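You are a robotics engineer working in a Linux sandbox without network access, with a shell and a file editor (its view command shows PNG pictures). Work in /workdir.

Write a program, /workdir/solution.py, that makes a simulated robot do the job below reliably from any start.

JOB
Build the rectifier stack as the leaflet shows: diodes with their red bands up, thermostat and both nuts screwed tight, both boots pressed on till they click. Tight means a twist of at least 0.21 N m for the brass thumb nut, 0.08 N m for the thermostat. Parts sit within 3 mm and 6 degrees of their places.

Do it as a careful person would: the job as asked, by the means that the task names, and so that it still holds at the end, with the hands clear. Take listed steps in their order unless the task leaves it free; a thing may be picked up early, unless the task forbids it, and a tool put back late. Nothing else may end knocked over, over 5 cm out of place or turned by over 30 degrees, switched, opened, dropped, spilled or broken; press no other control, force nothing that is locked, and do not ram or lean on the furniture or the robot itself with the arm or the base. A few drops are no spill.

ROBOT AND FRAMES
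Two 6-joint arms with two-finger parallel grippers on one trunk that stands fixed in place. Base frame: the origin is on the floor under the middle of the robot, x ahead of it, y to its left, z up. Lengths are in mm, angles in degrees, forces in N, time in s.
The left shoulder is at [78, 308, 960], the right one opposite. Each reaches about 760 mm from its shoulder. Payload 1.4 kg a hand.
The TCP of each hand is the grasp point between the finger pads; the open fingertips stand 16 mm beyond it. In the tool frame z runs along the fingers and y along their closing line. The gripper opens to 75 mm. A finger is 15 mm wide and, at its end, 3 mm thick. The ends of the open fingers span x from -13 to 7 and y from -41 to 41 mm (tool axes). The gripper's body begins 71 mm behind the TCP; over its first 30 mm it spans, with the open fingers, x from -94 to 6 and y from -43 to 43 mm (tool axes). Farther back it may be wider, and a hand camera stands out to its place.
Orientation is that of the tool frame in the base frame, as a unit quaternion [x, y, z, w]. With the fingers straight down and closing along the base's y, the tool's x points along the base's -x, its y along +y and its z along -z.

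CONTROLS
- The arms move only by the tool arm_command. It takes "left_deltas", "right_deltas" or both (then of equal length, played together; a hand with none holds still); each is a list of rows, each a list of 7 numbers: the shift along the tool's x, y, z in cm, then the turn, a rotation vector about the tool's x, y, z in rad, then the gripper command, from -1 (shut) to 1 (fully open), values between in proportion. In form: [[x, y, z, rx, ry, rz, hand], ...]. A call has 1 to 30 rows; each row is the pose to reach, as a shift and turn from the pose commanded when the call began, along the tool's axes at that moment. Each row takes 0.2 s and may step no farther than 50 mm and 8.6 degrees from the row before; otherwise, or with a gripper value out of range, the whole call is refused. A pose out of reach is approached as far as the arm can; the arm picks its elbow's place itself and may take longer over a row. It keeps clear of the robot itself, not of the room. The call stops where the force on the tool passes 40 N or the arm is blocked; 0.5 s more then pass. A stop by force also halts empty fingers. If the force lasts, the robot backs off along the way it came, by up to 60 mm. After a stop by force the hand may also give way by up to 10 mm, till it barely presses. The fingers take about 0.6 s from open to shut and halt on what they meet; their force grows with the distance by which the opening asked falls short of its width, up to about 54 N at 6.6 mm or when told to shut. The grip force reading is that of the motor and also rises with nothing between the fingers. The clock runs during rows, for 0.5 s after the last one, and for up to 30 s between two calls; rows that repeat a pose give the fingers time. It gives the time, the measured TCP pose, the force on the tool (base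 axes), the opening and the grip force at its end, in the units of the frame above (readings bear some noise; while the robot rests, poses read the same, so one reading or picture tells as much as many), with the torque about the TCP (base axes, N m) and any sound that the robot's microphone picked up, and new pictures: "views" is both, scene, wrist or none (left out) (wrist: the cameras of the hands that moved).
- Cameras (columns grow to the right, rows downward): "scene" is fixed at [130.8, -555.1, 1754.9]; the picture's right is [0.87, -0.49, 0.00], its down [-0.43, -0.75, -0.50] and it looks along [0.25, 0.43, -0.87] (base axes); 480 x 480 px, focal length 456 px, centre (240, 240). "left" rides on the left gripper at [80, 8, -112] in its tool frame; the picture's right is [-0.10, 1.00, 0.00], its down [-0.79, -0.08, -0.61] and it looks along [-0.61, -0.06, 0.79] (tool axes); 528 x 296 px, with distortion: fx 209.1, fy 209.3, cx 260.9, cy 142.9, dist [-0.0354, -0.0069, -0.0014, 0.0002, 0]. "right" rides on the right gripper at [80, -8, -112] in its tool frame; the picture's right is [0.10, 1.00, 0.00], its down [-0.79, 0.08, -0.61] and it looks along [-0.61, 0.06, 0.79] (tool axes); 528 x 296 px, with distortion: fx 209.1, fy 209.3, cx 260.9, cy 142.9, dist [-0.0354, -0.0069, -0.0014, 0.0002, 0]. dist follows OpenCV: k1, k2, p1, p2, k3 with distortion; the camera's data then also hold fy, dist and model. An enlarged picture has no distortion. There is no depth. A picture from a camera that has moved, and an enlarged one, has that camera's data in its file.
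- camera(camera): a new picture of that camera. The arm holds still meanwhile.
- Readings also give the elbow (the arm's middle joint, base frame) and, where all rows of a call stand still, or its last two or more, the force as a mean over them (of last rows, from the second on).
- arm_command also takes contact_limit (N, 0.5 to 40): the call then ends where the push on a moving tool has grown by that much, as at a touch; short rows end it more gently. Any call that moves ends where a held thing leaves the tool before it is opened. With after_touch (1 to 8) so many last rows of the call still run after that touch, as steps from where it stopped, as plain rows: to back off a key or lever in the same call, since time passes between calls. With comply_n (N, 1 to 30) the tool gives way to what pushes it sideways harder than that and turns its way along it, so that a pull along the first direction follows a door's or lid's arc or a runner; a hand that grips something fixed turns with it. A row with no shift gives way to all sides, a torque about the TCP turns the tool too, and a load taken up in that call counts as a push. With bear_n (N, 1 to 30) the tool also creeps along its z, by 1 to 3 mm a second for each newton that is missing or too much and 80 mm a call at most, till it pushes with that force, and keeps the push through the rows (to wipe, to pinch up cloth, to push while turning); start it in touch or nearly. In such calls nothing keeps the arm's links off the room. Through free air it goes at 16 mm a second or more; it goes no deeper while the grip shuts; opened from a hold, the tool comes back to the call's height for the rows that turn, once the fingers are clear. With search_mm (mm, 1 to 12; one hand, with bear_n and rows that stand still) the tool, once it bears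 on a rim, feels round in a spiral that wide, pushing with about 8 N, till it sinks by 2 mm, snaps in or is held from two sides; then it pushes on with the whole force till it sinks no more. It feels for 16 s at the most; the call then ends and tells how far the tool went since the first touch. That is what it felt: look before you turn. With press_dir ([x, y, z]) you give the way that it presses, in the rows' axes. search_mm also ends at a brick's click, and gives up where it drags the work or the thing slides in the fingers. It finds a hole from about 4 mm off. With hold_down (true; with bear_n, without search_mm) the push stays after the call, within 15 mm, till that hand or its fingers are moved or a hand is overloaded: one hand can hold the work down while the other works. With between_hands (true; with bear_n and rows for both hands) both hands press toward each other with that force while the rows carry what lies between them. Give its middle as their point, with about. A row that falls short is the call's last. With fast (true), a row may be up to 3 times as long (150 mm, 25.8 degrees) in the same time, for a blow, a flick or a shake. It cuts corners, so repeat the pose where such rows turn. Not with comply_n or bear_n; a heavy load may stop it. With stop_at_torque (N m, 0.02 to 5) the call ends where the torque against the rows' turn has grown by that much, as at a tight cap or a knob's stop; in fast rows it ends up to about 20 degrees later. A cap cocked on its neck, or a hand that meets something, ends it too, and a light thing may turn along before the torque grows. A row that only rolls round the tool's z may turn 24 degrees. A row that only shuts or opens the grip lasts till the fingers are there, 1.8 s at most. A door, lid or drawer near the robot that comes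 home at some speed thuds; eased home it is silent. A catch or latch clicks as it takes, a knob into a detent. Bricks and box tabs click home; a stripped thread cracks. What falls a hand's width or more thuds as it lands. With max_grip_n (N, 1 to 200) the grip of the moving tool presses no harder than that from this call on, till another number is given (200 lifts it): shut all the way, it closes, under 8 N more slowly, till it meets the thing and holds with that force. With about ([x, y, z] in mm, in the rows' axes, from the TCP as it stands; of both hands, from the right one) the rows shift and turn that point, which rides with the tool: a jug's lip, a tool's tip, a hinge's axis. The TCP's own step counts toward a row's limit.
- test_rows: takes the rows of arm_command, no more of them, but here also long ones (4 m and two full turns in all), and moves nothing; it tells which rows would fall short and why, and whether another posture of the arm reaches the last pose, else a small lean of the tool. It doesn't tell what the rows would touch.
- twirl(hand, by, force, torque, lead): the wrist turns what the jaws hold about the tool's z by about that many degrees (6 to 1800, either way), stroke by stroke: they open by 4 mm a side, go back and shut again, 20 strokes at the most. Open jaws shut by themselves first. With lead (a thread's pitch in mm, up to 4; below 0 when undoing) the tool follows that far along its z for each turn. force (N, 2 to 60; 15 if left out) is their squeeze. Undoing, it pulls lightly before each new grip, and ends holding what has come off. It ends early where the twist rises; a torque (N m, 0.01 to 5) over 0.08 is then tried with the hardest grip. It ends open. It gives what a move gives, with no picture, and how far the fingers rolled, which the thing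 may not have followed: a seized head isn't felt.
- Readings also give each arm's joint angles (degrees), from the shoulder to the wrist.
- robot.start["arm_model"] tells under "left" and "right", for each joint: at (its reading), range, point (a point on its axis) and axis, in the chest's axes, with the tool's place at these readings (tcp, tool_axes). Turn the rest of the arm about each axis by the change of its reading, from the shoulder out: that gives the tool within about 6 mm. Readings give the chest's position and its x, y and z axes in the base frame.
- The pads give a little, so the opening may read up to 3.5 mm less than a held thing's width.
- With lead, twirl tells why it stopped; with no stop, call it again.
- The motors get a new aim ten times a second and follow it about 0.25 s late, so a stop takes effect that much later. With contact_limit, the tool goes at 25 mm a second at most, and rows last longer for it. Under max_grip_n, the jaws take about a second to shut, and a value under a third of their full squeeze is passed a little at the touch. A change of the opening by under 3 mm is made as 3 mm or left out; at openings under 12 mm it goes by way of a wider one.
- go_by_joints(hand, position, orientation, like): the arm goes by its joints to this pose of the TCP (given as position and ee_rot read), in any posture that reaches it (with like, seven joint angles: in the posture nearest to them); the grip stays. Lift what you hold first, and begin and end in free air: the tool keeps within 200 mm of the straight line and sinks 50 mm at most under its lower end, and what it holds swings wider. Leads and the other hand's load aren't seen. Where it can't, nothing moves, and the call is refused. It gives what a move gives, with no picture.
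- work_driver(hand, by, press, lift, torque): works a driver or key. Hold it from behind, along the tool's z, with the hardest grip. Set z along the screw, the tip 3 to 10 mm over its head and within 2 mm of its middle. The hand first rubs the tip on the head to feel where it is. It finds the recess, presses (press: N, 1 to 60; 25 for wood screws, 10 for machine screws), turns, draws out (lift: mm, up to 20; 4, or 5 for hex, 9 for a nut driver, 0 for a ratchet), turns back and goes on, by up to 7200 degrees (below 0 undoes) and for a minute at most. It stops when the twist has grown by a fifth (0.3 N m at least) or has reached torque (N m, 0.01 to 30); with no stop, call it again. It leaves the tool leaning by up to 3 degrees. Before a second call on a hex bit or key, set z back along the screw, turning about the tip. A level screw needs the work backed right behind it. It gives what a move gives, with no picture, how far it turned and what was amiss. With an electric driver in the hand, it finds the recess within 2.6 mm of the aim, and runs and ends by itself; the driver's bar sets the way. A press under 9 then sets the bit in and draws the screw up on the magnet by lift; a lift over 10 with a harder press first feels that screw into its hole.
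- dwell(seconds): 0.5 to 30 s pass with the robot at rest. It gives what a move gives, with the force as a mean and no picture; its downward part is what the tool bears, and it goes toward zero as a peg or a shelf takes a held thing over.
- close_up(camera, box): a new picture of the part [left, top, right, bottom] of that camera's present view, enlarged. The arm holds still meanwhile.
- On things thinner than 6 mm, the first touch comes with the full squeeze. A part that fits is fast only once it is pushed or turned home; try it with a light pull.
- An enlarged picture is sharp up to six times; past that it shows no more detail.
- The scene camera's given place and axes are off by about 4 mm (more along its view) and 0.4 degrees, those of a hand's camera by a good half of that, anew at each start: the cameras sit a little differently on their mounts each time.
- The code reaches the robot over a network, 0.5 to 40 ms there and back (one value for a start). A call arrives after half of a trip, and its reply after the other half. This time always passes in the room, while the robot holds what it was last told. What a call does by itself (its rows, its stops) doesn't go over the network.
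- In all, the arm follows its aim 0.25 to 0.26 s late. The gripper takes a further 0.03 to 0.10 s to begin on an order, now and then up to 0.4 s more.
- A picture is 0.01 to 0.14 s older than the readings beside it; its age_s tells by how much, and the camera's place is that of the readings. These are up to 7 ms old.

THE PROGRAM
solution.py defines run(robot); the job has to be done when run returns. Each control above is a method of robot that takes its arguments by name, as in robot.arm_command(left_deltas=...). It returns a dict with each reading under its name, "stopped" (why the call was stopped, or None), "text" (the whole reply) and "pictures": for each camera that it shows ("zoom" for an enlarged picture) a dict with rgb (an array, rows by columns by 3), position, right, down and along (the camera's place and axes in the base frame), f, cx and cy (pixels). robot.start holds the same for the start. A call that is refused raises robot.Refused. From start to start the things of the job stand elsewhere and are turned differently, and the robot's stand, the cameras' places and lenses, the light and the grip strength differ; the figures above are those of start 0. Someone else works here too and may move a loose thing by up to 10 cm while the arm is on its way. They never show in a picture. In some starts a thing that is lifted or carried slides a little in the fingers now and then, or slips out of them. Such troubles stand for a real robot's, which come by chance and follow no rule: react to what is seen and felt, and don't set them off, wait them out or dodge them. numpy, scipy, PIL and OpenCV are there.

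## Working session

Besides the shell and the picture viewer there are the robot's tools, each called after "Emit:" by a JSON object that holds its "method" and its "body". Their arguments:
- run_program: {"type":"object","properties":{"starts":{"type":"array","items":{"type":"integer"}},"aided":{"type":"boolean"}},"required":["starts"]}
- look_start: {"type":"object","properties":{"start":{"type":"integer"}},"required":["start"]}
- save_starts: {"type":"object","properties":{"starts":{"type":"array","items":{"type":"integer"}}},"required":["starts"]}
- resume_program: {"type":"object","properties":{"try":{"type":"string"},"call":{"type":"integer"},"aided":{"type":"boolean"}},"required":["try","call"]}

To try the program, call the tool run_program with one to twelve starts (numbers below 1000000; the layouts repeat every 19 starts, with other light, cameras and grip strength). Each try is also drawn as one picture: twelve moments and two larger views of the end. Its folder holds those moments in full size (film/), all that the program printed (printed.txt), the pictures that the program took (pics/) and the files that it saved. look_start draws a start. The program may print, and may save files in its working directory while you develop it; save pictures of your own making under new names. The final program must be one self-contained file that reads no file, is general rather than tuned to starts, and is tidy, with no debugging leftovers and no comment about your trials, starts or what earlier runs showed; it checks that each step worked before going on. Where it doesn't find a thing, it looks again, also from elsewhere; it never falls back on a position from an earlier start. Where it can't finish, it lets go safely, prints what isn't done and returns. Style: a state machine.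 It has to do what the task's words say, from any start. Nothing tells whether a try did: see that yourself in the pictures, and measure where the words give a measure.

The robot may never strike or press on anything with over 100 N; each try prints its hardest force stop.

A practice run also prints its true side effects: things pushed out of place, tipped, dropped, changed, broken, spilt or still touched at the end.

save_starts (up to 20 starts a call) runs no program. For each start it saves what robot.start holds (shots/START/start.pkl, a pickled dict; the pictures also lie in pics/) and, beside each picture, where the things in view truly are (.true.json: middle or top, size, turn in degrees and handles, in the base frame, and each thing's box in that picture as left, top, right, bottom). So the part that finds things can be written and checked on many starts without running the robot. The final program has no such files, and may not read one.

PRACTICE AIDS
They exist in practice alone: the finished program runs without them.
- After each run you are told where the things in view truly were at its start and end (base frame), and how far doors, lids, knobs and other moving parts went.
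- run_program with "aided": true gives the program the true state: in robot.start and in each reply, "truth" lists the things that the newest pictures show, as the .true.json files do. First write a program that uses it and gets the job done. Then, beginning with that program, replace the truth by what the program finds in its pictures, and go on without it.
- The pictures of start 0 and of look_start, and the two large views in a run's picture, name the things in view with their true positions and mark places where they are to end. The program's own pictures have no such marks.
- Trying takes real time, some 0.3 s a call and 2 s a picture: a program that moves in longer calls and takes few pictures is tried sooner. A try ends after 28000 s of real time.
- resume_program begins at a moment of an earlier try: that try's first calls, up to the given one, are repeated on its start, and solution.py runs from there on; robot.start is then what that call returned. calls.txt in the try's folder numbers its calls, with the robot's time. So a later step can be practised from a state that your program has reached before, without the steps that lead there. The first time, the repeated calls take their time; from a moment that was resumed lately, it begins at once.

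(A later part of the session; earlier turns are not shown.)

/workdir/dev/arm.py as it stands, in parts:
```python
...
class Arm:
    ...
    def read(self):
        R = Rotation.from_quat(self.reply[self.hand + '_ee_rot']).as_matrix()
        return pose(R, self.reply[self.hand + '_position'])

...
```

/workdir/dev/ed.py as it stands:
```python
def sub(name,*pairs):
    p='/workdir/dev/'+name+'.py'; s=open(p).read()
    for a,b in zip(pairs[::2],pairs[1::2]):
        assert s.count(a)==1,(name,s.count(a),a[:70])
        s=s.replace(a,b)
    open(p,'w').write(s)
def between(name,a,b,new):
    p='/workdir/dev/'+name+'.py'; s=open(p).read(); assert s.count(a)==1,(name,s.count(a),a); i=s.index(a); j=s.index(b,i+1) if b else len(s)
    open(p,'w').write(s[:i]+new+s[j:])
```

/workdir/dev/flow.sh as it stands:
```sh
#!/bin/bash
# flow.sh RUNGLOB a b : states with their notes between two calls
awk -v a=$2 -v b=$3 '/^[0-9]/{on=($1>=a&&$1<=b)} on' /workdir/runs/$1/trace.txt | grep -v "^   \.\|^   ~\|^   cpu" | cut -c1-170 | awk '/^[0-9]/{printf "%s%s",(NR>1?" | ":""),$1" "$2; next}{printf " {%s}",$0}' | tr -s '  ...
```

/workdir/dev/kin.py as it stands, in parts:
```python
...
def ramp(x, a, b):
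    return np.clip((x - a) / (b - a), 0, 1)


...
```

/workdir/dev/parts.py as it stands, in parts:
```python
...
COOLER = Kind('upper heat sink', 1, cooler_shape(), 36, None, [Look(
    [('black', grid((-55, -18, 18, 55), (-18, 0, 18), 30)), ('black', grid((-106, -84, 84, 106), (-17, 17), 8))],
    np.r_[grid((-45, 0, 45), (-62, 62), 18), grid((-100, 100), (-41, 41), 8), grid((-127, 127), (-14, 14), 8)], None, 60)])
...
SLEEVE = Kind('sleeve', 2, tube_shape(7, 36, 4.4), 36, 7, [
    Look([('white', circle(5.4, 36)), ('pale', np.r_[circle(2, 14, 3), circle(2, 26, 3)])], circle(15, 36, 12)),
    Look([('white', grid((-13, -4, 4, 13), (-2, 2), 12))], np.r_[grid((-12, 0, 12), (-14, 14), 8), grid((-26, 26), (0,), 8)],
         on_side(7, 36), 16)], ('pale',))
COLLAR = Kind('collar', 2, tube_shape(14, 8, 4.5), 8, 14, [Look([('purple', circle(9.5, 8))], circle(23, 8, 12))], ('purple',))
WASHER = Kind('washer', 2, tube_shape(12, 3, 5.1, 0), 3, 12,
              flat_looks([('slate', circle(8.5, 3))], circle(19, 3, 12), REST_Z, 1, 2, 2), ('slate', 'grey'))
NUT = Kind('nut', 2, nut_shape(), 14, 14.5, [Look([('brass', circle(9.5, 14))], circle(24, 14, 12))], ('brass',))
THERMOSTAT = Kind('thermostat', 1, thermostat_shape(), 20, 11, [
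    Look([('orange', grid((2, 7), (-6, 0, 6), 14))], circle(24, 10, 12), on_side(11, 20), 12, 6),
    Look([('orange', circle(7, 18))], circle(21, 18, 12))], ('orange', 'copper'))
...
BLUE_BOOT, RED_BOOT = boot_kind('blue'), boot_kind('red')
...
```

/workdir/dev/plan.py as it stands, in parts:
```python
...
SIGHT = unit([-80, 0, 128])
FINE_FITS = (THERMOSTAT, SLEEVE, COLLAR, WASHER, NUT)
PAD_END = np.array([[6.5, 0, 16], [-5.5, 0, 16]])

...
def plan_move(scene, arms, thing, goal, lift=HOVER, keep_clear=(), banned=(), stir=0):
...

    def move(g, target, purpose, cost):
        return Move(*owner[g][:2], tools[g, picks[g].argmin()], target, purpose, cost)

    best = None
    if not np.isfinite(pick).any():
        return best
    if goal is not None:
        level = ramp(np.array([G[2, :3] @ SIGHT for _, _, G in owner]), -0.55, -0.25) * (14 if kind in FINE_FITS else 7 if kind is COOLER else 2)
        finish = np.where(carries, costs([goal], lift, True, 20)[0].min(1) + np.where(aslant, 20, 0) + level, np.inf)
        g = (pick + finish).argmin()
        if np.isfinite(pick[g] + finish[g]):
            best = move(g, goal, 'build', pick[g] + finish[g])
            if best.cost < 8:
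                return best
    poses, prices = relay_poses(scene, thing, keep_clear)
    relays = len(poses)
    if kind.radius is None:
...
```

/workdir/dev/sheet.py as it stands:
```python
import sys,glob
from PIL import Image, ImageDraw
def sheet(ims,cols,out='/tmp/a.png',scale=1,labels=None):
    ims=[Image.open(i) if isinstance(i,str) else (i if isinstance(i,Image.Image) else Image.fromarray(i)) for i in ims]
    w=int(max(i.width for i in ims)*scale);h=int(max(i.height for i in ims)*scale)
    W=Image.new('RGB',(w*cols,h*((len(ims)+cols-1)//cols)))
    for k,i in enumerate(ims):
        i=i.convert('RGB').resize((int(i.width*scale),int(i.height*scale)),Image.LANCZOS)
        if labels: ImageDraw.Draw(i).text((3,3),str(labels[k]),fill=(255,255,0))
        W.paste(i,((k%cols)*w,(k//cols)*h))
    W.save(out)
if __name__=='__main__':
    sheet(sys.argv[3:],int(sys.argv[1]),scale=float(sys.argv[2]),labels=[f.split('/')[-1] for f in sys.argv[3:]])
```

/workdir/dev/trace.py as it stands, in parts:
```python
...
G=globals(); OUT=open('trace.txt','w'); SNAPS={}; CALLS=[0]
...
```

```bash
cd /workdir/dev; python3 - <<'E'
exec(open('/workdir/dev/ed.py').read())
sub('plan',"""        level = ramp(np.array([G[2, :3] @ SIGHT for _, _, G in owner]), -0.55, -0.25) * (14 if kind in FINE_FITS else 7 if kind is COOLER else 2)
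""","""        level = ramp(np.array([G[2, :3] @ SIGHT for _, _, G in owner]), -0.55, -0.25) * LEVEL_VIEW_COST.get(kind, 2)
""","""FINE_FITS = (THERMOSTAT, SLEEVE, COLLAR, WASHER, NUT)
""","""LEVEL_VIEW_COST = {THERMOSTAT: 14, SLEEVE: 14, COLLAR: 14, WASHER: 14, NUT: 14, BLUE_BOOT: 10, RED_BOOT: 10, COOLER: 7}
""")
E
./flow.sh '045*148' 415 498; echo; ./flow.sh '045*159' 427 520;echo; ./flow.sh '045*148' 93 125 | cut -c200-
```

```text
415 CHOOSE_PART | 415 PLAN {move drag left lean 45 w 8.2 cost 17.2 from [766 196 732] r 713 to [662 256 732]} | 415 INSPECT | 419 SEARCH {at [771 197 730] 0.60} | 424 PLAN {move drag left lean 49 w 8.2 cost 20.8 from [771 197 730] r 718 to [667 257 730]} | 424 INSPECT | 426 SEARCH {at [769 197 731] 0.61} | 431 PLAN {move rake left lean 35 w 0 cost -7.1 from [769 197 731] r 716 to [682 247 731]} | 431 INSPECT | 433 SEARCH {at [782 181 732] 0.57} | 438 PLAN {move drag left lean 51 w 8.2 cost 27.3 from [782 181 732] r 731 to [678 241 732]} | 438 INSPECT | 440 SEARCH {at [770 196 731] 0.65} | 445 PLAN {move drag left lean 48 w 8.2 cost 18.3 from [770 196 731] r 717 to [666 256 731]} | 445 INSPECT | 447 GRASP | 450 DRAG | 453 SEARCH {at [669 252 730] 0.65} | 458 PLAN {move relay left lean 44 w 54 cost 7.7 from [669 252 730] r 611 to [355 165 730]} | 458 INSPECT | 460 PLAN {move relay left lean 41 w 57 cost 10.2 from [685 246 731] r 627 to [280 215 730]} | 460 INSPECT | 461 GRASP | 465 CARRY | 466 SET_DOWN | 473 PLAN {move build left lean 10 w 54 cost 0.32 from [281 231 731] r 231 to [339 -72 803]} | 473 INSPECT | 475 GRASP | 479 CARRY | 481 ALIGN | 483 INSERT | 487 ALIGN | 489 INSERT | 493 LOWER | 496 VERIFY {CHECK 0.88 611 [0.32 1.3 0.39] -0.03 0.22 } | 498 CHOOSE_PART | 498 PLAN {move relay right lean 34 w 28 cost 6.0 from [682 -331 730] r 622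 to [310 -560 730]} | 498 INSPECT

427 CHOOSE_PART | 427 PLAN {move drag left lean 48 w 8.2 cost 24.1 from [742 435 731] r 695 to [682 332 731]} | 427 INSPECT | 431 PLAN {move rake left lean 44 w 0 cost -5.1 from [745 437 723] r 698 to [674 366 723]} | 431 INSPECT | 433 RAKE | 439 SEARCH {at [747 437 730] 0.81} | 444 PLAN {move drag left lean 49 w 8.2 cost 22.4 from [747 437 730] r 700 to [676 366 730]} | 444 INSPECT | 446 PLAN {move rake left lean 47 w 0 cost -3.2 from [742 436 720] r 695 to [685 379 720]} | 446 INSPECT | 447 RAKE | 453 SEARCH {at [710 386 731] 0.65} | 458 PLAN {move relay left lean 44 w 57 cost 14.8 from [710 386 731] r 655 to [380 540 730]} | 458 INSPECT | 460 PLAN {move drag left lean 36 w 8.2 cost 18.3 from [707 390 724] r 653 to [667 321 724]} | 460 INSPECT | 462 GRASP | 465 DRAG | 468 SEARCH {at [671 327 731] 0.77} | 473 PLAN {move relay left lean 33 w 57 cost 10.7 from [671 327 731] r 611 to [430 315 730]} | 473 INSPECT | 475 PLAN {move relay left lean 44 w 57 cost 12.8 from [663 329 720] r 604 to [380 440 730]} | 475 INSPECT | 476 GRASP | 480 PLAN {move relay left lean 44 w 57 cost 15.0 from [663 329 720] r 604 to [480 215 730]} | 480 INSPECT | 482 PLAN {move relay left lean 33 w 57 cost 11.9 from [669 327 723] r 610 to [380 365 730]} | 482 INSPECT | 483 GRASP | 487 CARRY | 488 SET_DOWN | 495 PLAN {move build left lean 10 w 54 cost 0.15 from [388 366 730] r 334 to [403 22 803]} | 495 INSPECT | 497 GRASP | 501 CARRY | 503 ALIGN | 505 INSERT | 509 ALIGN | 511 INSERT | 515 LOWER | 518 VERIFY {CHECK 0.83 613 [1.2 -1.6 -0.18] -0.46 0.04 } | 520 CHOOSE_PART | 520 PLAN {move build left lean 14 w 28 cost 0.29 from [247 -21 730] r 371 to [348 96 813]} | 520 INSPECT

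e [343 -145 730] -19.4 [1 [0.00 125.0 0.00]]} | 93 PLAN {move relay left lean 10 w 42 cost 4.0 from [304 6 729] r 381 to [310 80 730]} | 93 INSPECT | 96 GRASP {TROUBLE a part slipped out of the fingers} | 100 RECOVER | 103 SEARCH {at [304 5 729] 0.85} | 108 SITE_BASE {base [343 -145 730] -19.4 [1 [0.00 125.0 0.00]]} | 108 PLAN {move relay right lean 10 w 42 cost 4.0 from [304 5 729] r 390 to [310 -480 730]} | 108 INSPECT | 112 GRASP | 116 CARRY | 117 SET_DOWN | 125 SITE_BASE {base [343 -145 730] -19.4 [1 [0.00 125.0 0.00]]} | 125 TOW
```

```bash
cd /workdir/dev; A=/workdir/runs/045_start148; B=/workdir/runs/045_start159; python3 sheet.py 3 0.5 $A/o0419_look_at.jpg $A/o0426_look_at.jpg $A/o0433_look_at.jpg $A/o0447_look_at.jpg $A/o0460_look_at.jpg $B/o0431_look_at.jpg $B/o0446_look_at.jpg $B/o0460_look_at.jpg $B/o0475_look_at.jpg; grep -h "~ \(419\|426\|433\|440\|447\|460\) look_at" $A/trace.txt | tr -s ' ';  grep -h "~ \(431\|446\|460\|475\|482\) look_at" $B/trace.txt | tr -s ' '
```

```text
 ~ 419 look_at 0.13/0.14 n691 d [0.32 2.3 0.05] r [1.1 0.53 0.24]
 ~ 419 look_at 0.14/0.14 n689 d [-2.9 0.20 0.44] r [0.62 1.2 0.19]
 ~ 426 look_at 0.16/0.39 n573 d [1.7 -4.9 11.2] r [0.16 3.7 0.01]
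 ~ 426 look_at 0.33/0.50 n582 d [15.1 6.9 9.0] r [-2.8 3.0 1.6]
 ~ 433 look_at 0.15/0.15 n194 d [2.0 -1.2 -0.22] r [-1.3 0.31 1.00]
 ~ 433 look_at 0.20/0.36 n173 d [23.1 -23.8 3.9] r [3.4 3.9 -7.2]
 ~ 440 look_at 0.10/0.14 n634 d [-3.9 1.9 -0.09] r [-2.3 3.0 -1.7]
 ~ 440 look_at 0.11/0.14 n633 d [-4.1 1.7 -0.10] r [-2.3 3.1 -1.9]
 ~ 447 look_at 0.72/0.79 n662 d [5.3 2.3 -5.8] r [-0.20 -0.54 0.28]
 ~ 460 look_at 0.41/0.51 n366 d [6.3 0.75 2.1] r [6.3 2.5 -0.68]
 ~ 460 look_at 0.56/0.62 n345 d [16.1 -7.1 0.59] r [4.4 2.2 -3.5]
 ~ 431 look_at 0.67/0.79 n636 d [3.0 1.3 -8.8] r [0.06 0.63 0.48]
 ~ 446 look_at 0.64/0.80 n634 d [-4.5 -0.84 -9.7] r [-0.37 1.2 -0.09]
 ~ 460 look_at 0.77/0.86 n595 d [-2.1 3.9 -7.0] r [0.32 1.3 0.46]
 ~ 475 look_at 0.67/0.89 n630 d [-7.4 1.6 -10.9] r [0.03 1.5 0.05]
 ~ 482 look_at 0.42/0.50 n564 d [6.2 -0.60 3.3] r [-5.0 0.42 0.19]
 ~ 482 look_at 0.44/0.50 n562 d [6.2 -0.57 3.3] r [-5.0 0.41 0.19]
```

View /tmp/a.png

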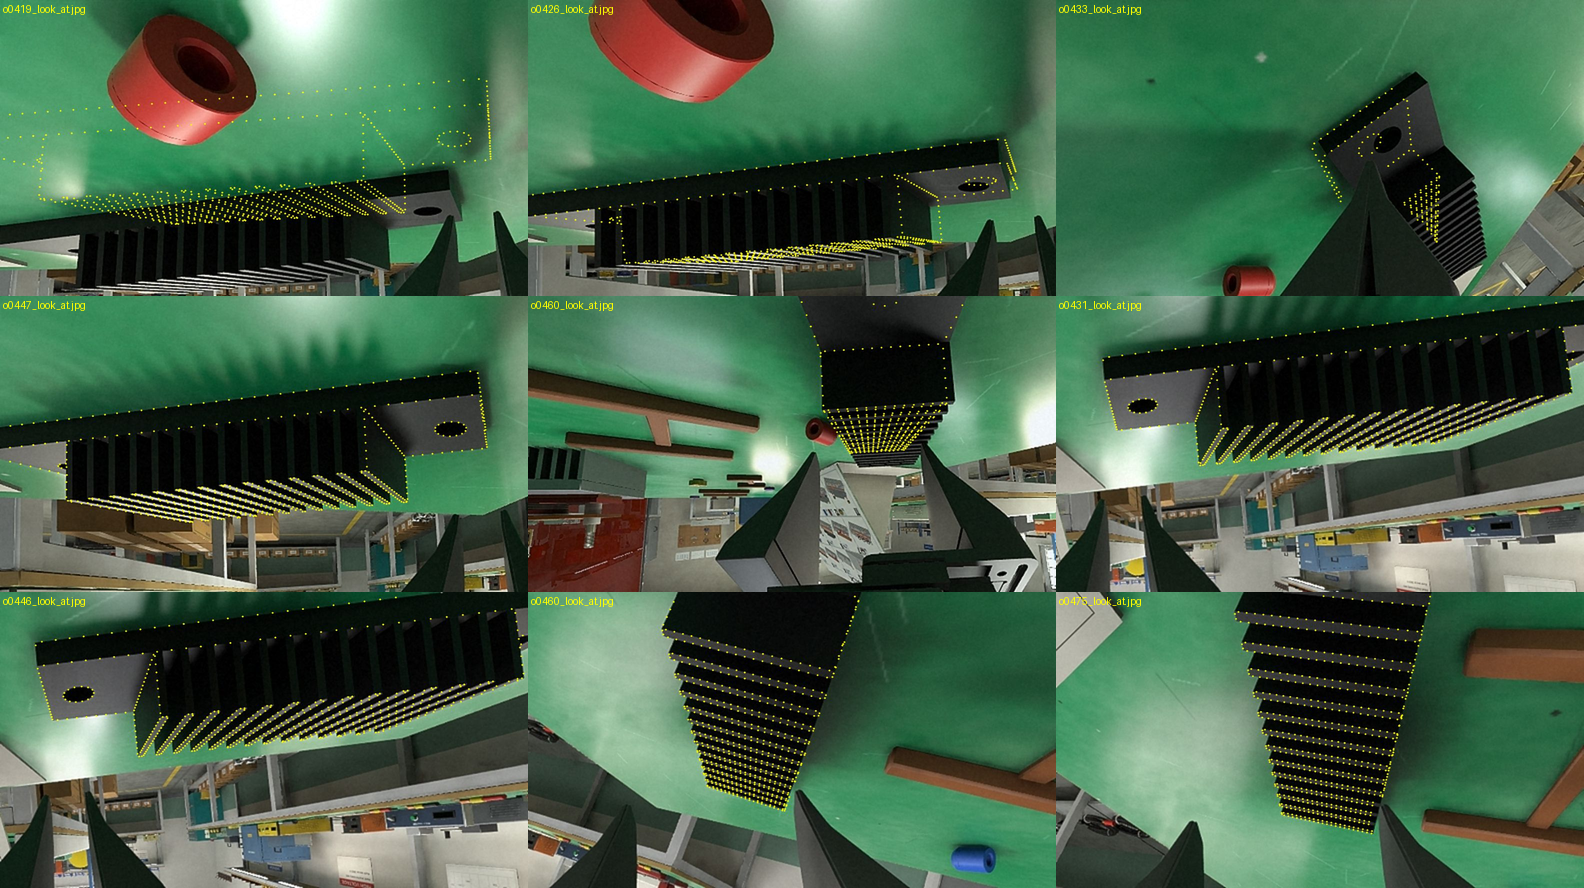

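```bash
cd /workdir/dev; ls *.py *.sh; wc -l kin.py fit.py parts.py hand.py arm.py calviews.py find.py plan.py job.py; cat mk.sh
```

```text
arm.py
arm_overhead.py
c1.py
c2.py
c3.py
c4.py
calviews.py
data.py
dimfit.py
dv.py
e1.py
e2.py
e3.py
e4.py
e5.py
e6.py
ed.py
exp.py
exp_lib.py
fake.py
find.py
fit.py
flow.sh
hand.py
job.py
job_v1.py
job_v2.py
job_v3.py
job_v4.py
kin.py
kin0.py
kin_old.py
leans.py
lg.py
logp.py
m1.py
mk.sh
mkscene.py
mkstate.py
moved.py
off.py
parts.py
parts0.py
plan.py
q.py
rl.py
screws.py
sheet.py
sum.sh
t1.py
t2.py
t3.py
t4.py
t5.py
t6.py
t_base.py
t_body.py
t_body2.py
t_body3.py
t_body4.py
t_dims.py
t_find.py
t_fric.py
t_fuse.py
t_hand.py
t_kin.py
t_lag.py
t_lay.py
t_m2.py
t_map.py
t_mat.py
t_plan.py
t_rib.py
t_tint.py
taps.py
tr.sh
trace.py
x1.py
x10.py
x11.py
x12.py
x2.py
x3.py
x4.py
x5.py
x6.py
x7.py
x8.py
x9.py
xlib.py
   149 kin.py
   333 fit.py
   162 parts.py
   213 hand.py
   175 arm.py
    27 calviews.py
   314 find.py
   645 plan.py
   823 job.py
  2841 total
#!/bin/bash
# mk.sh            -> traced solution;  mk.sh RUN CALL STATE -> traced, resuming;  mk.sh final -> plain
cd /workdir/dev; F="kin.py fit.py parts.py hand.py arm.py calviews.py find.py plan.py job.py"
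if [ "$1" = final ]; then cat $F > ../solution.py; exit; fi
cat $F trace.py > ../solution.py
if [ -n "$1" ]; then echo "RESUME=('$(basename /workdir/runs/$1*)',$2,'$3')" >> ../solution.py; else echo "RESUME=None" >> ../solution.py; fi
```

```bash
cd /workdir/dev; sed -n 1,420p job.py
```

```text
# --------------------------------------------------------- the state machine

MATES = {DIODE: LOCATOR, BLUE_BOOT: LOWER_BAR, RED_BOOT: UPPER_BAR}
SLEEVE_TOP = PLATE_Z + 36
BASE_CORNERS = np.r_[grid((-120, 120), (-70, 70), 0), grid((-120, 120), (-70, 70), PLATE_Z), grid((-STUD_X, STUD_X), (0,), STUD_TOP)]
STUD_GRIP = round_grip(4, (PLATE_Z + 27, 8))
LOOSE_RISE = {THERMOSTAT: 3, NUT: 9, BLUE_BOOT: 4, RED_BOOT: 4}
GENTLE_N = 7
SCREW_GRIP_N = {THERMOSTAT: 40, NUT: 200}
TIGHT_NM = {THERMOSTAT: 0.16, NUT: 0.31}
NUT_PITCH, NUT_TRAVEL = 1.25, 7.8


class State(Enum):
    FIND_BASE = auto()
    CALIBRATE = auto()
    SURVEY = auto()
    SITE_BASE = auto()
    TOW = auto()
    CHOOSE_PART = auto()
    PLAN = auto()
    INSPECT = auto()
    SEARCH = auto()
    RAKE = auto()
    GRASP = auto()
    DRAG = auto()
    CARRY = auto()
    SET_DOWN = auto()
    ALIGN = auto()
    INSERT = auto()
    LOWER = auto()
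    VERIFY = auto()
    SCREW = auto()
    PRESS = auto()
    RECOVER = auto()
    FINISH = auto()
    DONE = auto()


def turned(T, centre, degrees):
    return twist(T, np.r_[0, 0, 0, 0, 0, np.radians(degrees)], centre)


def ledges(kind, place):
    """The heights above its place at which a part can be caught on its way down."""
    return [entry_rise(kind, place)] + ([SLEEVE_TOP - place[2, 3]] if kind.radius is None else [])


def rise_of(kind, T, goal):
    """How far above its goal a part is: a long one at its higher end."""
    return apply(inv(goal) @ T, grid((0,) if kind.radius else (-STUD_X, STUD_X), (0,), 0))[:, 2].max()


class Job:
    """The state machine: each state is the method of its name, which gives the next state."""

    def __init__(self, robot):
        self.robot = robot
        self.arms = [Arm(robot, hand) for hand in SIDE]
        self.scene = Scene()
        self.rng = np.random.default_rng(1)
        self.steps = list(STEPS)
        self.tries = Counter()
        self.views, self.sweeps = [], 0
        self.sited, self.pull, self.tow_way = False, None, []
        self.part = self.move = self.seated = self.trouble = None
        self.banned, self.ledges = [], []
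        self.just_seen = self.fastened = self.base_lost = False
        self.rise = self.seems = 0.0

    def run(self, state=State.FIND_BASE):
        while state is not State.DONE:
            state = self.step(state)

    def step(self, state):
        try:
            return getattr(self, state.name.lower())()
        except (Trouble, self.robot.Refused) as trouble:
            self.trouble = str(trouble)
            return State.DONE if state is State.FINISH else State.RECOVER

    def again(self, what, limit):
        """Count a try at something within the step at hand; False once there have been too many."""
        self.tries[what] += 1
        return self.tries[what] <= limit

    @property
    def arm(self):
        return self.move.arm

    @property
    def place(self):
        return self.steps[0][1]

    @property
    def goal(self):
        return self.scene.base.T @ self.place

    def approach_rise(self):
        """The height above its place to which the part is carried: more for a long one, which may sag."""
        return entry_rise(self.part.kind, self.place) + (14 if self.part.kind.radius else 24)

    # ---- moving

    def travel(self, arm, tool):
        for other in self.arms:
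            if other is not arm and apart(other.aim, polar_pose(other.hand, 72, 260, 1000))[0] > 30:
                self.park(other)
        self.follow_route(arm, tool)

    def follow_route(self, arm, tool):
        arm.anchor()
        stopped = arm.run(self.scene.route(arm, tool, None if arm.hold is None else self.part))
        if stopped:
            raise Trouble(stopped)
        arm.anchor()

    def park(self, arm):
        tool = polar_pose(arm.hand, 72, 260, 1000)
        if arm.tool[2, 3] < 930 and self.scene.things:
            self.follow_route(arm, tool)
        else:
            arm.swing(tool)
        arm.adrift = True

    def let_go(self, arm, opening, height=HOVER):
        arm.grip(opening)
        arm.hold = None
        arm.rise(height)
        arm.anchor()

    # ---- looking

    def sweep(self):
        """Views of the whole table, each time from somewhat other places."""
        views, by = [], (0, 11, -7)[self.sweeps % 3]
        self.sweeps += 1
        for arm in self.arms:
            self.park(arm)
        for arm in self.arms:
            arm.opening = 0
            for tool in ([polar_pose(arm.hand, a + by, 250, 1000) for a in (50, 20, -10, -40)]
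                         + [polar_pose(arm.hand, a + by, 425, 960, 7) for a in (-44, -22, 0, 22, 44)]):
                arm.swing(tool)
                views.append(arm.picture(grow=4))
            self.park(arm)
        return views

    def look_at(self, arm, part):
        """Fit a part near where it is taken to lie; True if it shows there."""
        view, others, kind = arm.picture(part.corners, margin=16), self.scene.others(part), part.kind
        fit = Fit(part.T, -1)
        for shift, reach in ((3, 30), (9, 70)):
            sigma = (shift, shift, 1.5, 1 + 4 * part.lying, 1 + 4 * part.lying, 10) if kind.radius else (shift, shift, 2, 2, 2, 0.6 * shift)
            wider = max((locate_part([view], kind, turned(part.T, part.middle, a), sigma, part.middle, others, reach, bred=2)
                         for a in ((0, 30, -30, 180) if part.lying else (0,))), key=lambda f: f.merit)
            fit = wider if wider.merit > fit.merit + 0.06 else fit
            if fit.merit > 0.65:
                break
        doubtful = fit.merit < (0.48 if kind.tints else 0.65)
        if fit.merit < 0.3 or doubtful and fit.merit * colour_score([view], part.look, settled(kind, fit.T), others) < 0.42 ** 2:
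            return False
        part.T, self.seems = rested(kind, fit.T, view.eye)
        return True

    def find(self, views, kinds, low, high):
        """Add to the scene the missing parts of these kinds that show between two corners, on the table or on the stack."""
        scene = self.scene
        corners = scene.base.corners[:, :2]
        areas = [(low, high, TABLE_Z)]
        if self.sited and (low < corners.max(0)).all() and (corners.min(0) < high).all():
            areas += [(corners.min(0), corners.max(0), floor) for floor in scene.floors()]
        scene.things += find_things(views, {kind: kind.count - len(scene.of(kind)) for kind in kinds}, scene.things, areas)
        scene.add_washer_rest()

    def look_in_hand(self, view):
        """Fit the held part in the tool's frame; True if it shows between the fingers."""
        arm, kind = self.arm, self.part.kind
        seen = copy.copy(view)
        seen.T = inv(arm.model.fingers)
        fit = Fit(arm.hold)
        for sigma, enough in (((1.5, 1, 1.5, 2, 3, 2), 0.78), ((4, 1.5, 4, 3, 8, 2), 0.55), ((7, 2, 7, 10, 16, 3), 0)):
            wider = locate_part([seen], kind, arm.hold, sigma, np.array([0, 0, 10.0]), reach=14, tries=2, bred=3)
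            fit = wider if wider.merit > fit.merit + 0.06 else fit
            if fit.merit > enough:
                break
        if fit.merit > 0.3:
            arm.hold = fit.T
        self.part.T = view.T @ arm.model.fingers @ arm.hold
        return fit.merit > 0.3

    def look_at_base(self, views, focus):
        """The base's pose as these views show it, most exact at a point of it. The scene's base follows."""
        scene, base, shape = self.scene, self.scene.base, Shape().add(BASE.shape)
        hiding = any(arm.hold is not None for arm in self.arms) and self.part.kind.radius is None
        bars = [thing for thing in scene.of(LOWER_BAR) + scene.of(UPPER_BAR) if thing.built and hiding]
        for bar in bars:
            shape.add(bar.kind.shape, *bar.place[:3, 3])
        pivot = apply(base.T, focus)
        fit = locate(views, shape, base.T, (2.5, 2.5, 2, 0.4, 0.4, 0.8), pivot, scene.others(base, *bars), 10)
        if fit.merit < 0.7:
            wider = locate(views, shape, base.T, (6, 6, 2, 0.4, 0.4, 2), pivot, scene.others(base, *bars), 24, (0, -2, 2), bred=3)
            fit = wider if wider.merit > fit.merit + 0.04 else fit
        if fit.merit < 0.5:
            loose = [(thing.kind.shape, thing.T) for thing in scene.loose]
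            wide = locate(views, shape, base.T, (30, 30, 2, 0.4, 0.4, 10), pivot, loose, 90, (0, -4, 4, -9, 9, -15, 15))
            fit = wide if wide.merit > fit.merit and wide.count > 70 else fit
        self.base_lost = fit.merit < 0.3
        if self.base_lost:
            raise Trouble('the lower heat sink is not where it was')
        self.scene.move_base(levelled(fit.T, focus))
        return fit.T

    def look_at_place(self, arm, points):
        """A close view of some points at the place in work, and the pose that this place has in it."""
        scene, place = self.scene, self.place
        wide, close = arm.picture(), arm.picture(points, margin=8)
        focus = apply(inv(scene.base.T), points.mean(0))
        frame = self.look_at_base([wide, close], focus)
        if self.part.kind in MATES:
            mate = scene.of(MATES[self.part.kind])[0]
            fit = refine([close, wide], mate.kind.shape, frame @ mate.place, (0.8, 0.8, 0.5, 0.3, 0.3, 0.4), apply(frame, focus),
                         scene.others(mate))
            frame = fit.T @ inv(mate.place) if fit.share > 0.4 else frame
        return close, frame @ place

    # ---- states: getting to know the table

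    def find_base(self):
        self.views = self.sweep()
        T = find_base(self.views)
        if T is None:
            return State.FIND_BASE if self.again('find base', 2) else self.give_up('the lower heat sink was not found')
        self.scene.things = [Thing(BASE, T)]
        return State.CALIBRATE

    def calibrate(self):
        calibration = Calibration({arm.hand: arm.model for arm in self.arms}, self.scene.base.T)
        for arm in self.arms:
            options, good = base_view_poses(arm, calibration.base, self.rng), 0
            for _ in range(min(len(options), 14)):
                tool, _ = options.pop(int(np.argmax([calibration.gain(arm.hand, T, noise) for T, noise in options])))
                arm.swing(tool)
                doubt, top = calibration.doubt(arm.hand, arm.read()), calibration.top()
                view = arm.picture(apply(calibration.base, BASE_CORNERS), margin=10 + 2 * doubt[:3].max(), grow=4)
                reach = np.clip(2.5 * min(doubt[:3].max(), 25) * view.f / np.linalg.norm(view.eye - top), 6, 80)
                fit = locate([view], BASE.shape, calibration.base, np.minimum(2 * doubt, np.repeat([40, 8], 3)), top,
                             reach=reach, turns=(0,) if doubt[5] < 1 else (-6, -3, 0, 3, 6))
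                self.views.append(view)
                if fit.share > 0.6:
                    calibration.add(arm.hand, view, fit)
                    good += 1
                if good == 9:
                    break
            if good < 4:
                self.park(arm)
                return State.FIND_BASE if self.again('find base', 2) else self.give_up('the cameras could not be calibrated')
            self.measure_fingers(arm)
            self.park(arm)
        self.scene.base.T = calibration.base
        for view in self.views:
            view.T, view.colours = view.arm.model.camera(view.read), {}
        for arm in self.arms:
            arm.balance = white_balance([view for view in self.views if view.arm is arm], calibration.base)
        return State.SURVEY

    def measure_fingers(self, arm):
        """Where the fingertips are in the camera's frame."""
        arm.swing(polar_pose(arm.hand, 0, 300, 940, -10))
        shapes = {}
        for opening in (70, 20):
            gap = arm.grip(opening)
            view = arm.picture(apply(arm.tool, [(6, -45, 16), (6, 45, 16), (6, 0, -15)]))
            view.T, view.blocked[:] = arm.model.mount, False
            shapes[view] = finger_shape(gap)
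        fit = locate(list(shapes), shapes, np.eye(4), (3, 3, 3, 0.2, 0.2, 0.2), np.array([6, 0, 10.0]), reach=24)
        if fit.share > 0.35:
            arm.model.fingers = inv(arm.model.mount) @ fit.T @ pose(None, (-0.9, 0, 2.3))

    def survey(self):
        scene = self.scene
        views, self.views = self.views or self.sweep(), []
        earlier = scene.loose
        scene.things = [thing for thing in scene.things if thing not in earlier]
        if self.sweeps > 1:
            try:
                self.look_at_base(best_views(views, apply(scene.base.T, BASE_CORNERS), (), 3), (0, 0, PLATE_Z))
            except Trouble:
                T = find_base(views)
                if T is None:
                    raise
                scene.move_base(T)
        self.base_lost = False
        self.find(views, LOOSE_KINDS, MAP_LOW, MAP_HIGH)
        for thing in earlier:
            if len(scene.of(thing.kind)) < thing.kind.count and all(apart(thing.T, other.T)[0] > 20 for other in scene.of(thing.kind)):
                scene.things.append(thing)
        scene.map_mat(views)
        self.part = None
        return State.SITE_BASE

    # ---- states: bringing the base within easy reach

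    def site_base(self):
        if not self.sited and self.again('site', 12):
            self.pull, self.tow_way, in_the_way = plan_tow(self.scene, self.arms)
            if in_the_way:
                self.part, self.banned = in_the_way[0], []
                return State.PLAN
            if self.pull:
                return State.TOW
        if not self.sited:
            self.sited, self.tow_way = True, []
            self.tries.clear()
        return State.CHOOSE_PART

    def tow(self):
        scene, (side, shift), self.part = self.scene, self.pull, None
        stud = np.array([side * STUD_X, 0, 0])
        tools = shifted((spins(NUT)[:, None] @ STUD_GRIP.poses).reshape(-1, 4, 4), apply(scene.base.T, stud))
        after = copy.copy(scene)
        after.things = [thing for thing in scene.things if thing.kind is not BASE] + [Thing(BASE, towed(scene.base.T, side, shift)[-1])]
        costs = [scene.hand_cost(arm, tools, STUD_GRIP.opening, [], 50) + after.hand_cost(arm, shifted(tools, shift), STUD_GRIP.opening, [], 50)
                 for arm in self.arms]
        k, g = np.unravel_index(np.argmin(costs), np.shape(costs))
        if not np.isfinite(costs[k][g]):
            self.tries['site'] = 99
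            return State.SITE_BASE
        arm, tool = self.arms[k], tools[g]
        arm.opening = STUD_GRIP.opening
        self.travel(arm, shifted(tool, 50 * UP))
        before = apply(scene.base.T, stud)
        error = apply(self.look_at_base([arm.picture()], stud + STUD_TOP * UP), stud) - before
        if np.linalg.norm(error) > 15:
            return State.SURVEY
        tool = shifted(tool, error)
        if arm.line(tool, 10):
            raise Trouble('the hand met something on its way to a stud')
        if abs(arm.grip(0, max_grip_n=30) - STUD_GRIP.width) < 3:
            arm.line(shifted(tool, shift + 6 * unit(shift)), 8)
            arm.line(shifted(arm.aim, -4 * unit(shift)), 4)
            scene.move_base(towed(scene.base.T, side, (arm.tool[:3, 3] - tool[:3, 3]) * (1, 1, 0))[-1])
        self.let_go(arm, STUD_GRIP.opening, 50)
        self.travel(arm, self.overview(arm, apply(scene.base.T, [0, 0, 0])))
        self.look_at_base([arm.picture()], stud + PLATE_Z * UP)
        return State.SITE_BASE

    def overview(self, arm, point):
        """A high tool pose from which the camera sees the table round a point."""
        away = (point - arm_base(arm.hand))[:2]
        azimuth = np.degrees(np.arctan2(away[1], away[0])) * arm.side
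        return polar_pose(arm.hand, np.clip(azimuth, -55, 70), np.clip(np.linalg.norm(away) - 20, 240, 450), 930, 0)

    # ---- states: fetching a part

    def choose_part(self):
        if not self.steps:
            return State.FINISH
        kind = self.steps[0][0]
        for thing in self.scene.of(kind):
            if thing.built and thing.place is self.place:
                self.part, self.fastened, self.rise = thing, False, 0.0
                return State.SCREW
        options = sorted((thing for thing in self.scene.of(kind) if not thing.built), key=lambda thing: apart(thing.T, self.goal)[0])
        if not options:
            return State.SURVEY if self.again('survey', 3) else self.give_up('no %s was found' % kind.name)
        self.part, self.banned = options[self.tries['no way'] % len(options)], []
        return State.SEARCH if self.part.on_rib and not self.scene.rests_under(self.part) and self.again('rest', 1) else State.PLAN

    def plan(self):
        scene, part = self.scene, self.part
        if not self.again('plan', 24 if self.sited else 40):
            return self.give_up('the %s could not be brought to its place' % part.kind.name)
        if self.sited:
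            carrying = partial(plan_move, goal=self.goal, lift=self.approach_rise(), banned=self.banned, stir=max(self.tries['plan'] - 5, 0))
        else:
            carrying = partial(plan_move, goal=None, keep_clear=[Thing(BASE, T) for T in self.tow_way], banned=self.banned)
        planners = [carrying, plan_pinch, plan_rake]
        first = min(len(self.banned) // 2, 2) if min(reaches(part.middle)) > 600 else 0
        for planner, elbow in product(planners[first:] + planners[:first], (EASY_ELBOW, STRETCHED_ELBOW)):
            for arm in self.arms:
                arm.model.least_elbow = elbow
            move = planner(scene, self.arms, part)
            if move:
                self.move = move
                return State.INSPECT
        if not self.sited:
            self.tries['site'] = 99
            return State.SITE_BASE
        if not self.again('no way', 3):
            return self.give_up('no grasp was found for the %s' % part.kind.name)
        others = [thing for thing in scene.of(part.kind) if not thing.built]
        return State.CHOOSE_PART if self.tries['no way'] % len(others) else State.SURVEY

    def inspect(self):
        """Go over the part, and set the grasp by a close look."""
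        arm, move, part = self.arm, self.move, self.part
        arm.opening = move.grip.opening
        hover, then = arm.over(move.tool, HOVER), State.RAKE if move.purpose == 'rake' else State.GRASP
        blind = DECK.hides((hover @ arm.model.mount)[:3, 3], part.corners).any()
        seen, self.just_seen = self.just_seen and (blind or max(np.divide(apart(arm.tool, hover), (40, 20))) < 1), False
        if not seen:
            arm.opening = FULL_GAP if blind else arm.opening
            self.travel(arm, plan_look(self.scene, arm, part) if blind else hover)
            before = Thing(part.kind, part.T)
            if not self.look_at(arm, part):
                self.banned.append(move.tool)
                return State.SEARCH
            if part.kind.radius and not (part.lying and move.grip.carries):
                tool = shifted(move.tool, part.middle - before.middle)
            else:
                tool = part.T @ inv(before.T) @ move.tool
            distance, angle = apart(tool, move.tool)
            if distance > 12 or angle > 25 or np.isinf(self.scene.hand_cost(arm, tool[None], move.grip.opening, [part], 25)[0]):
                self.just_seen = True
                return State.PLAN
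            move.tool = tool
        if seen or blind:
            arm.opening = move.grip.opening
```

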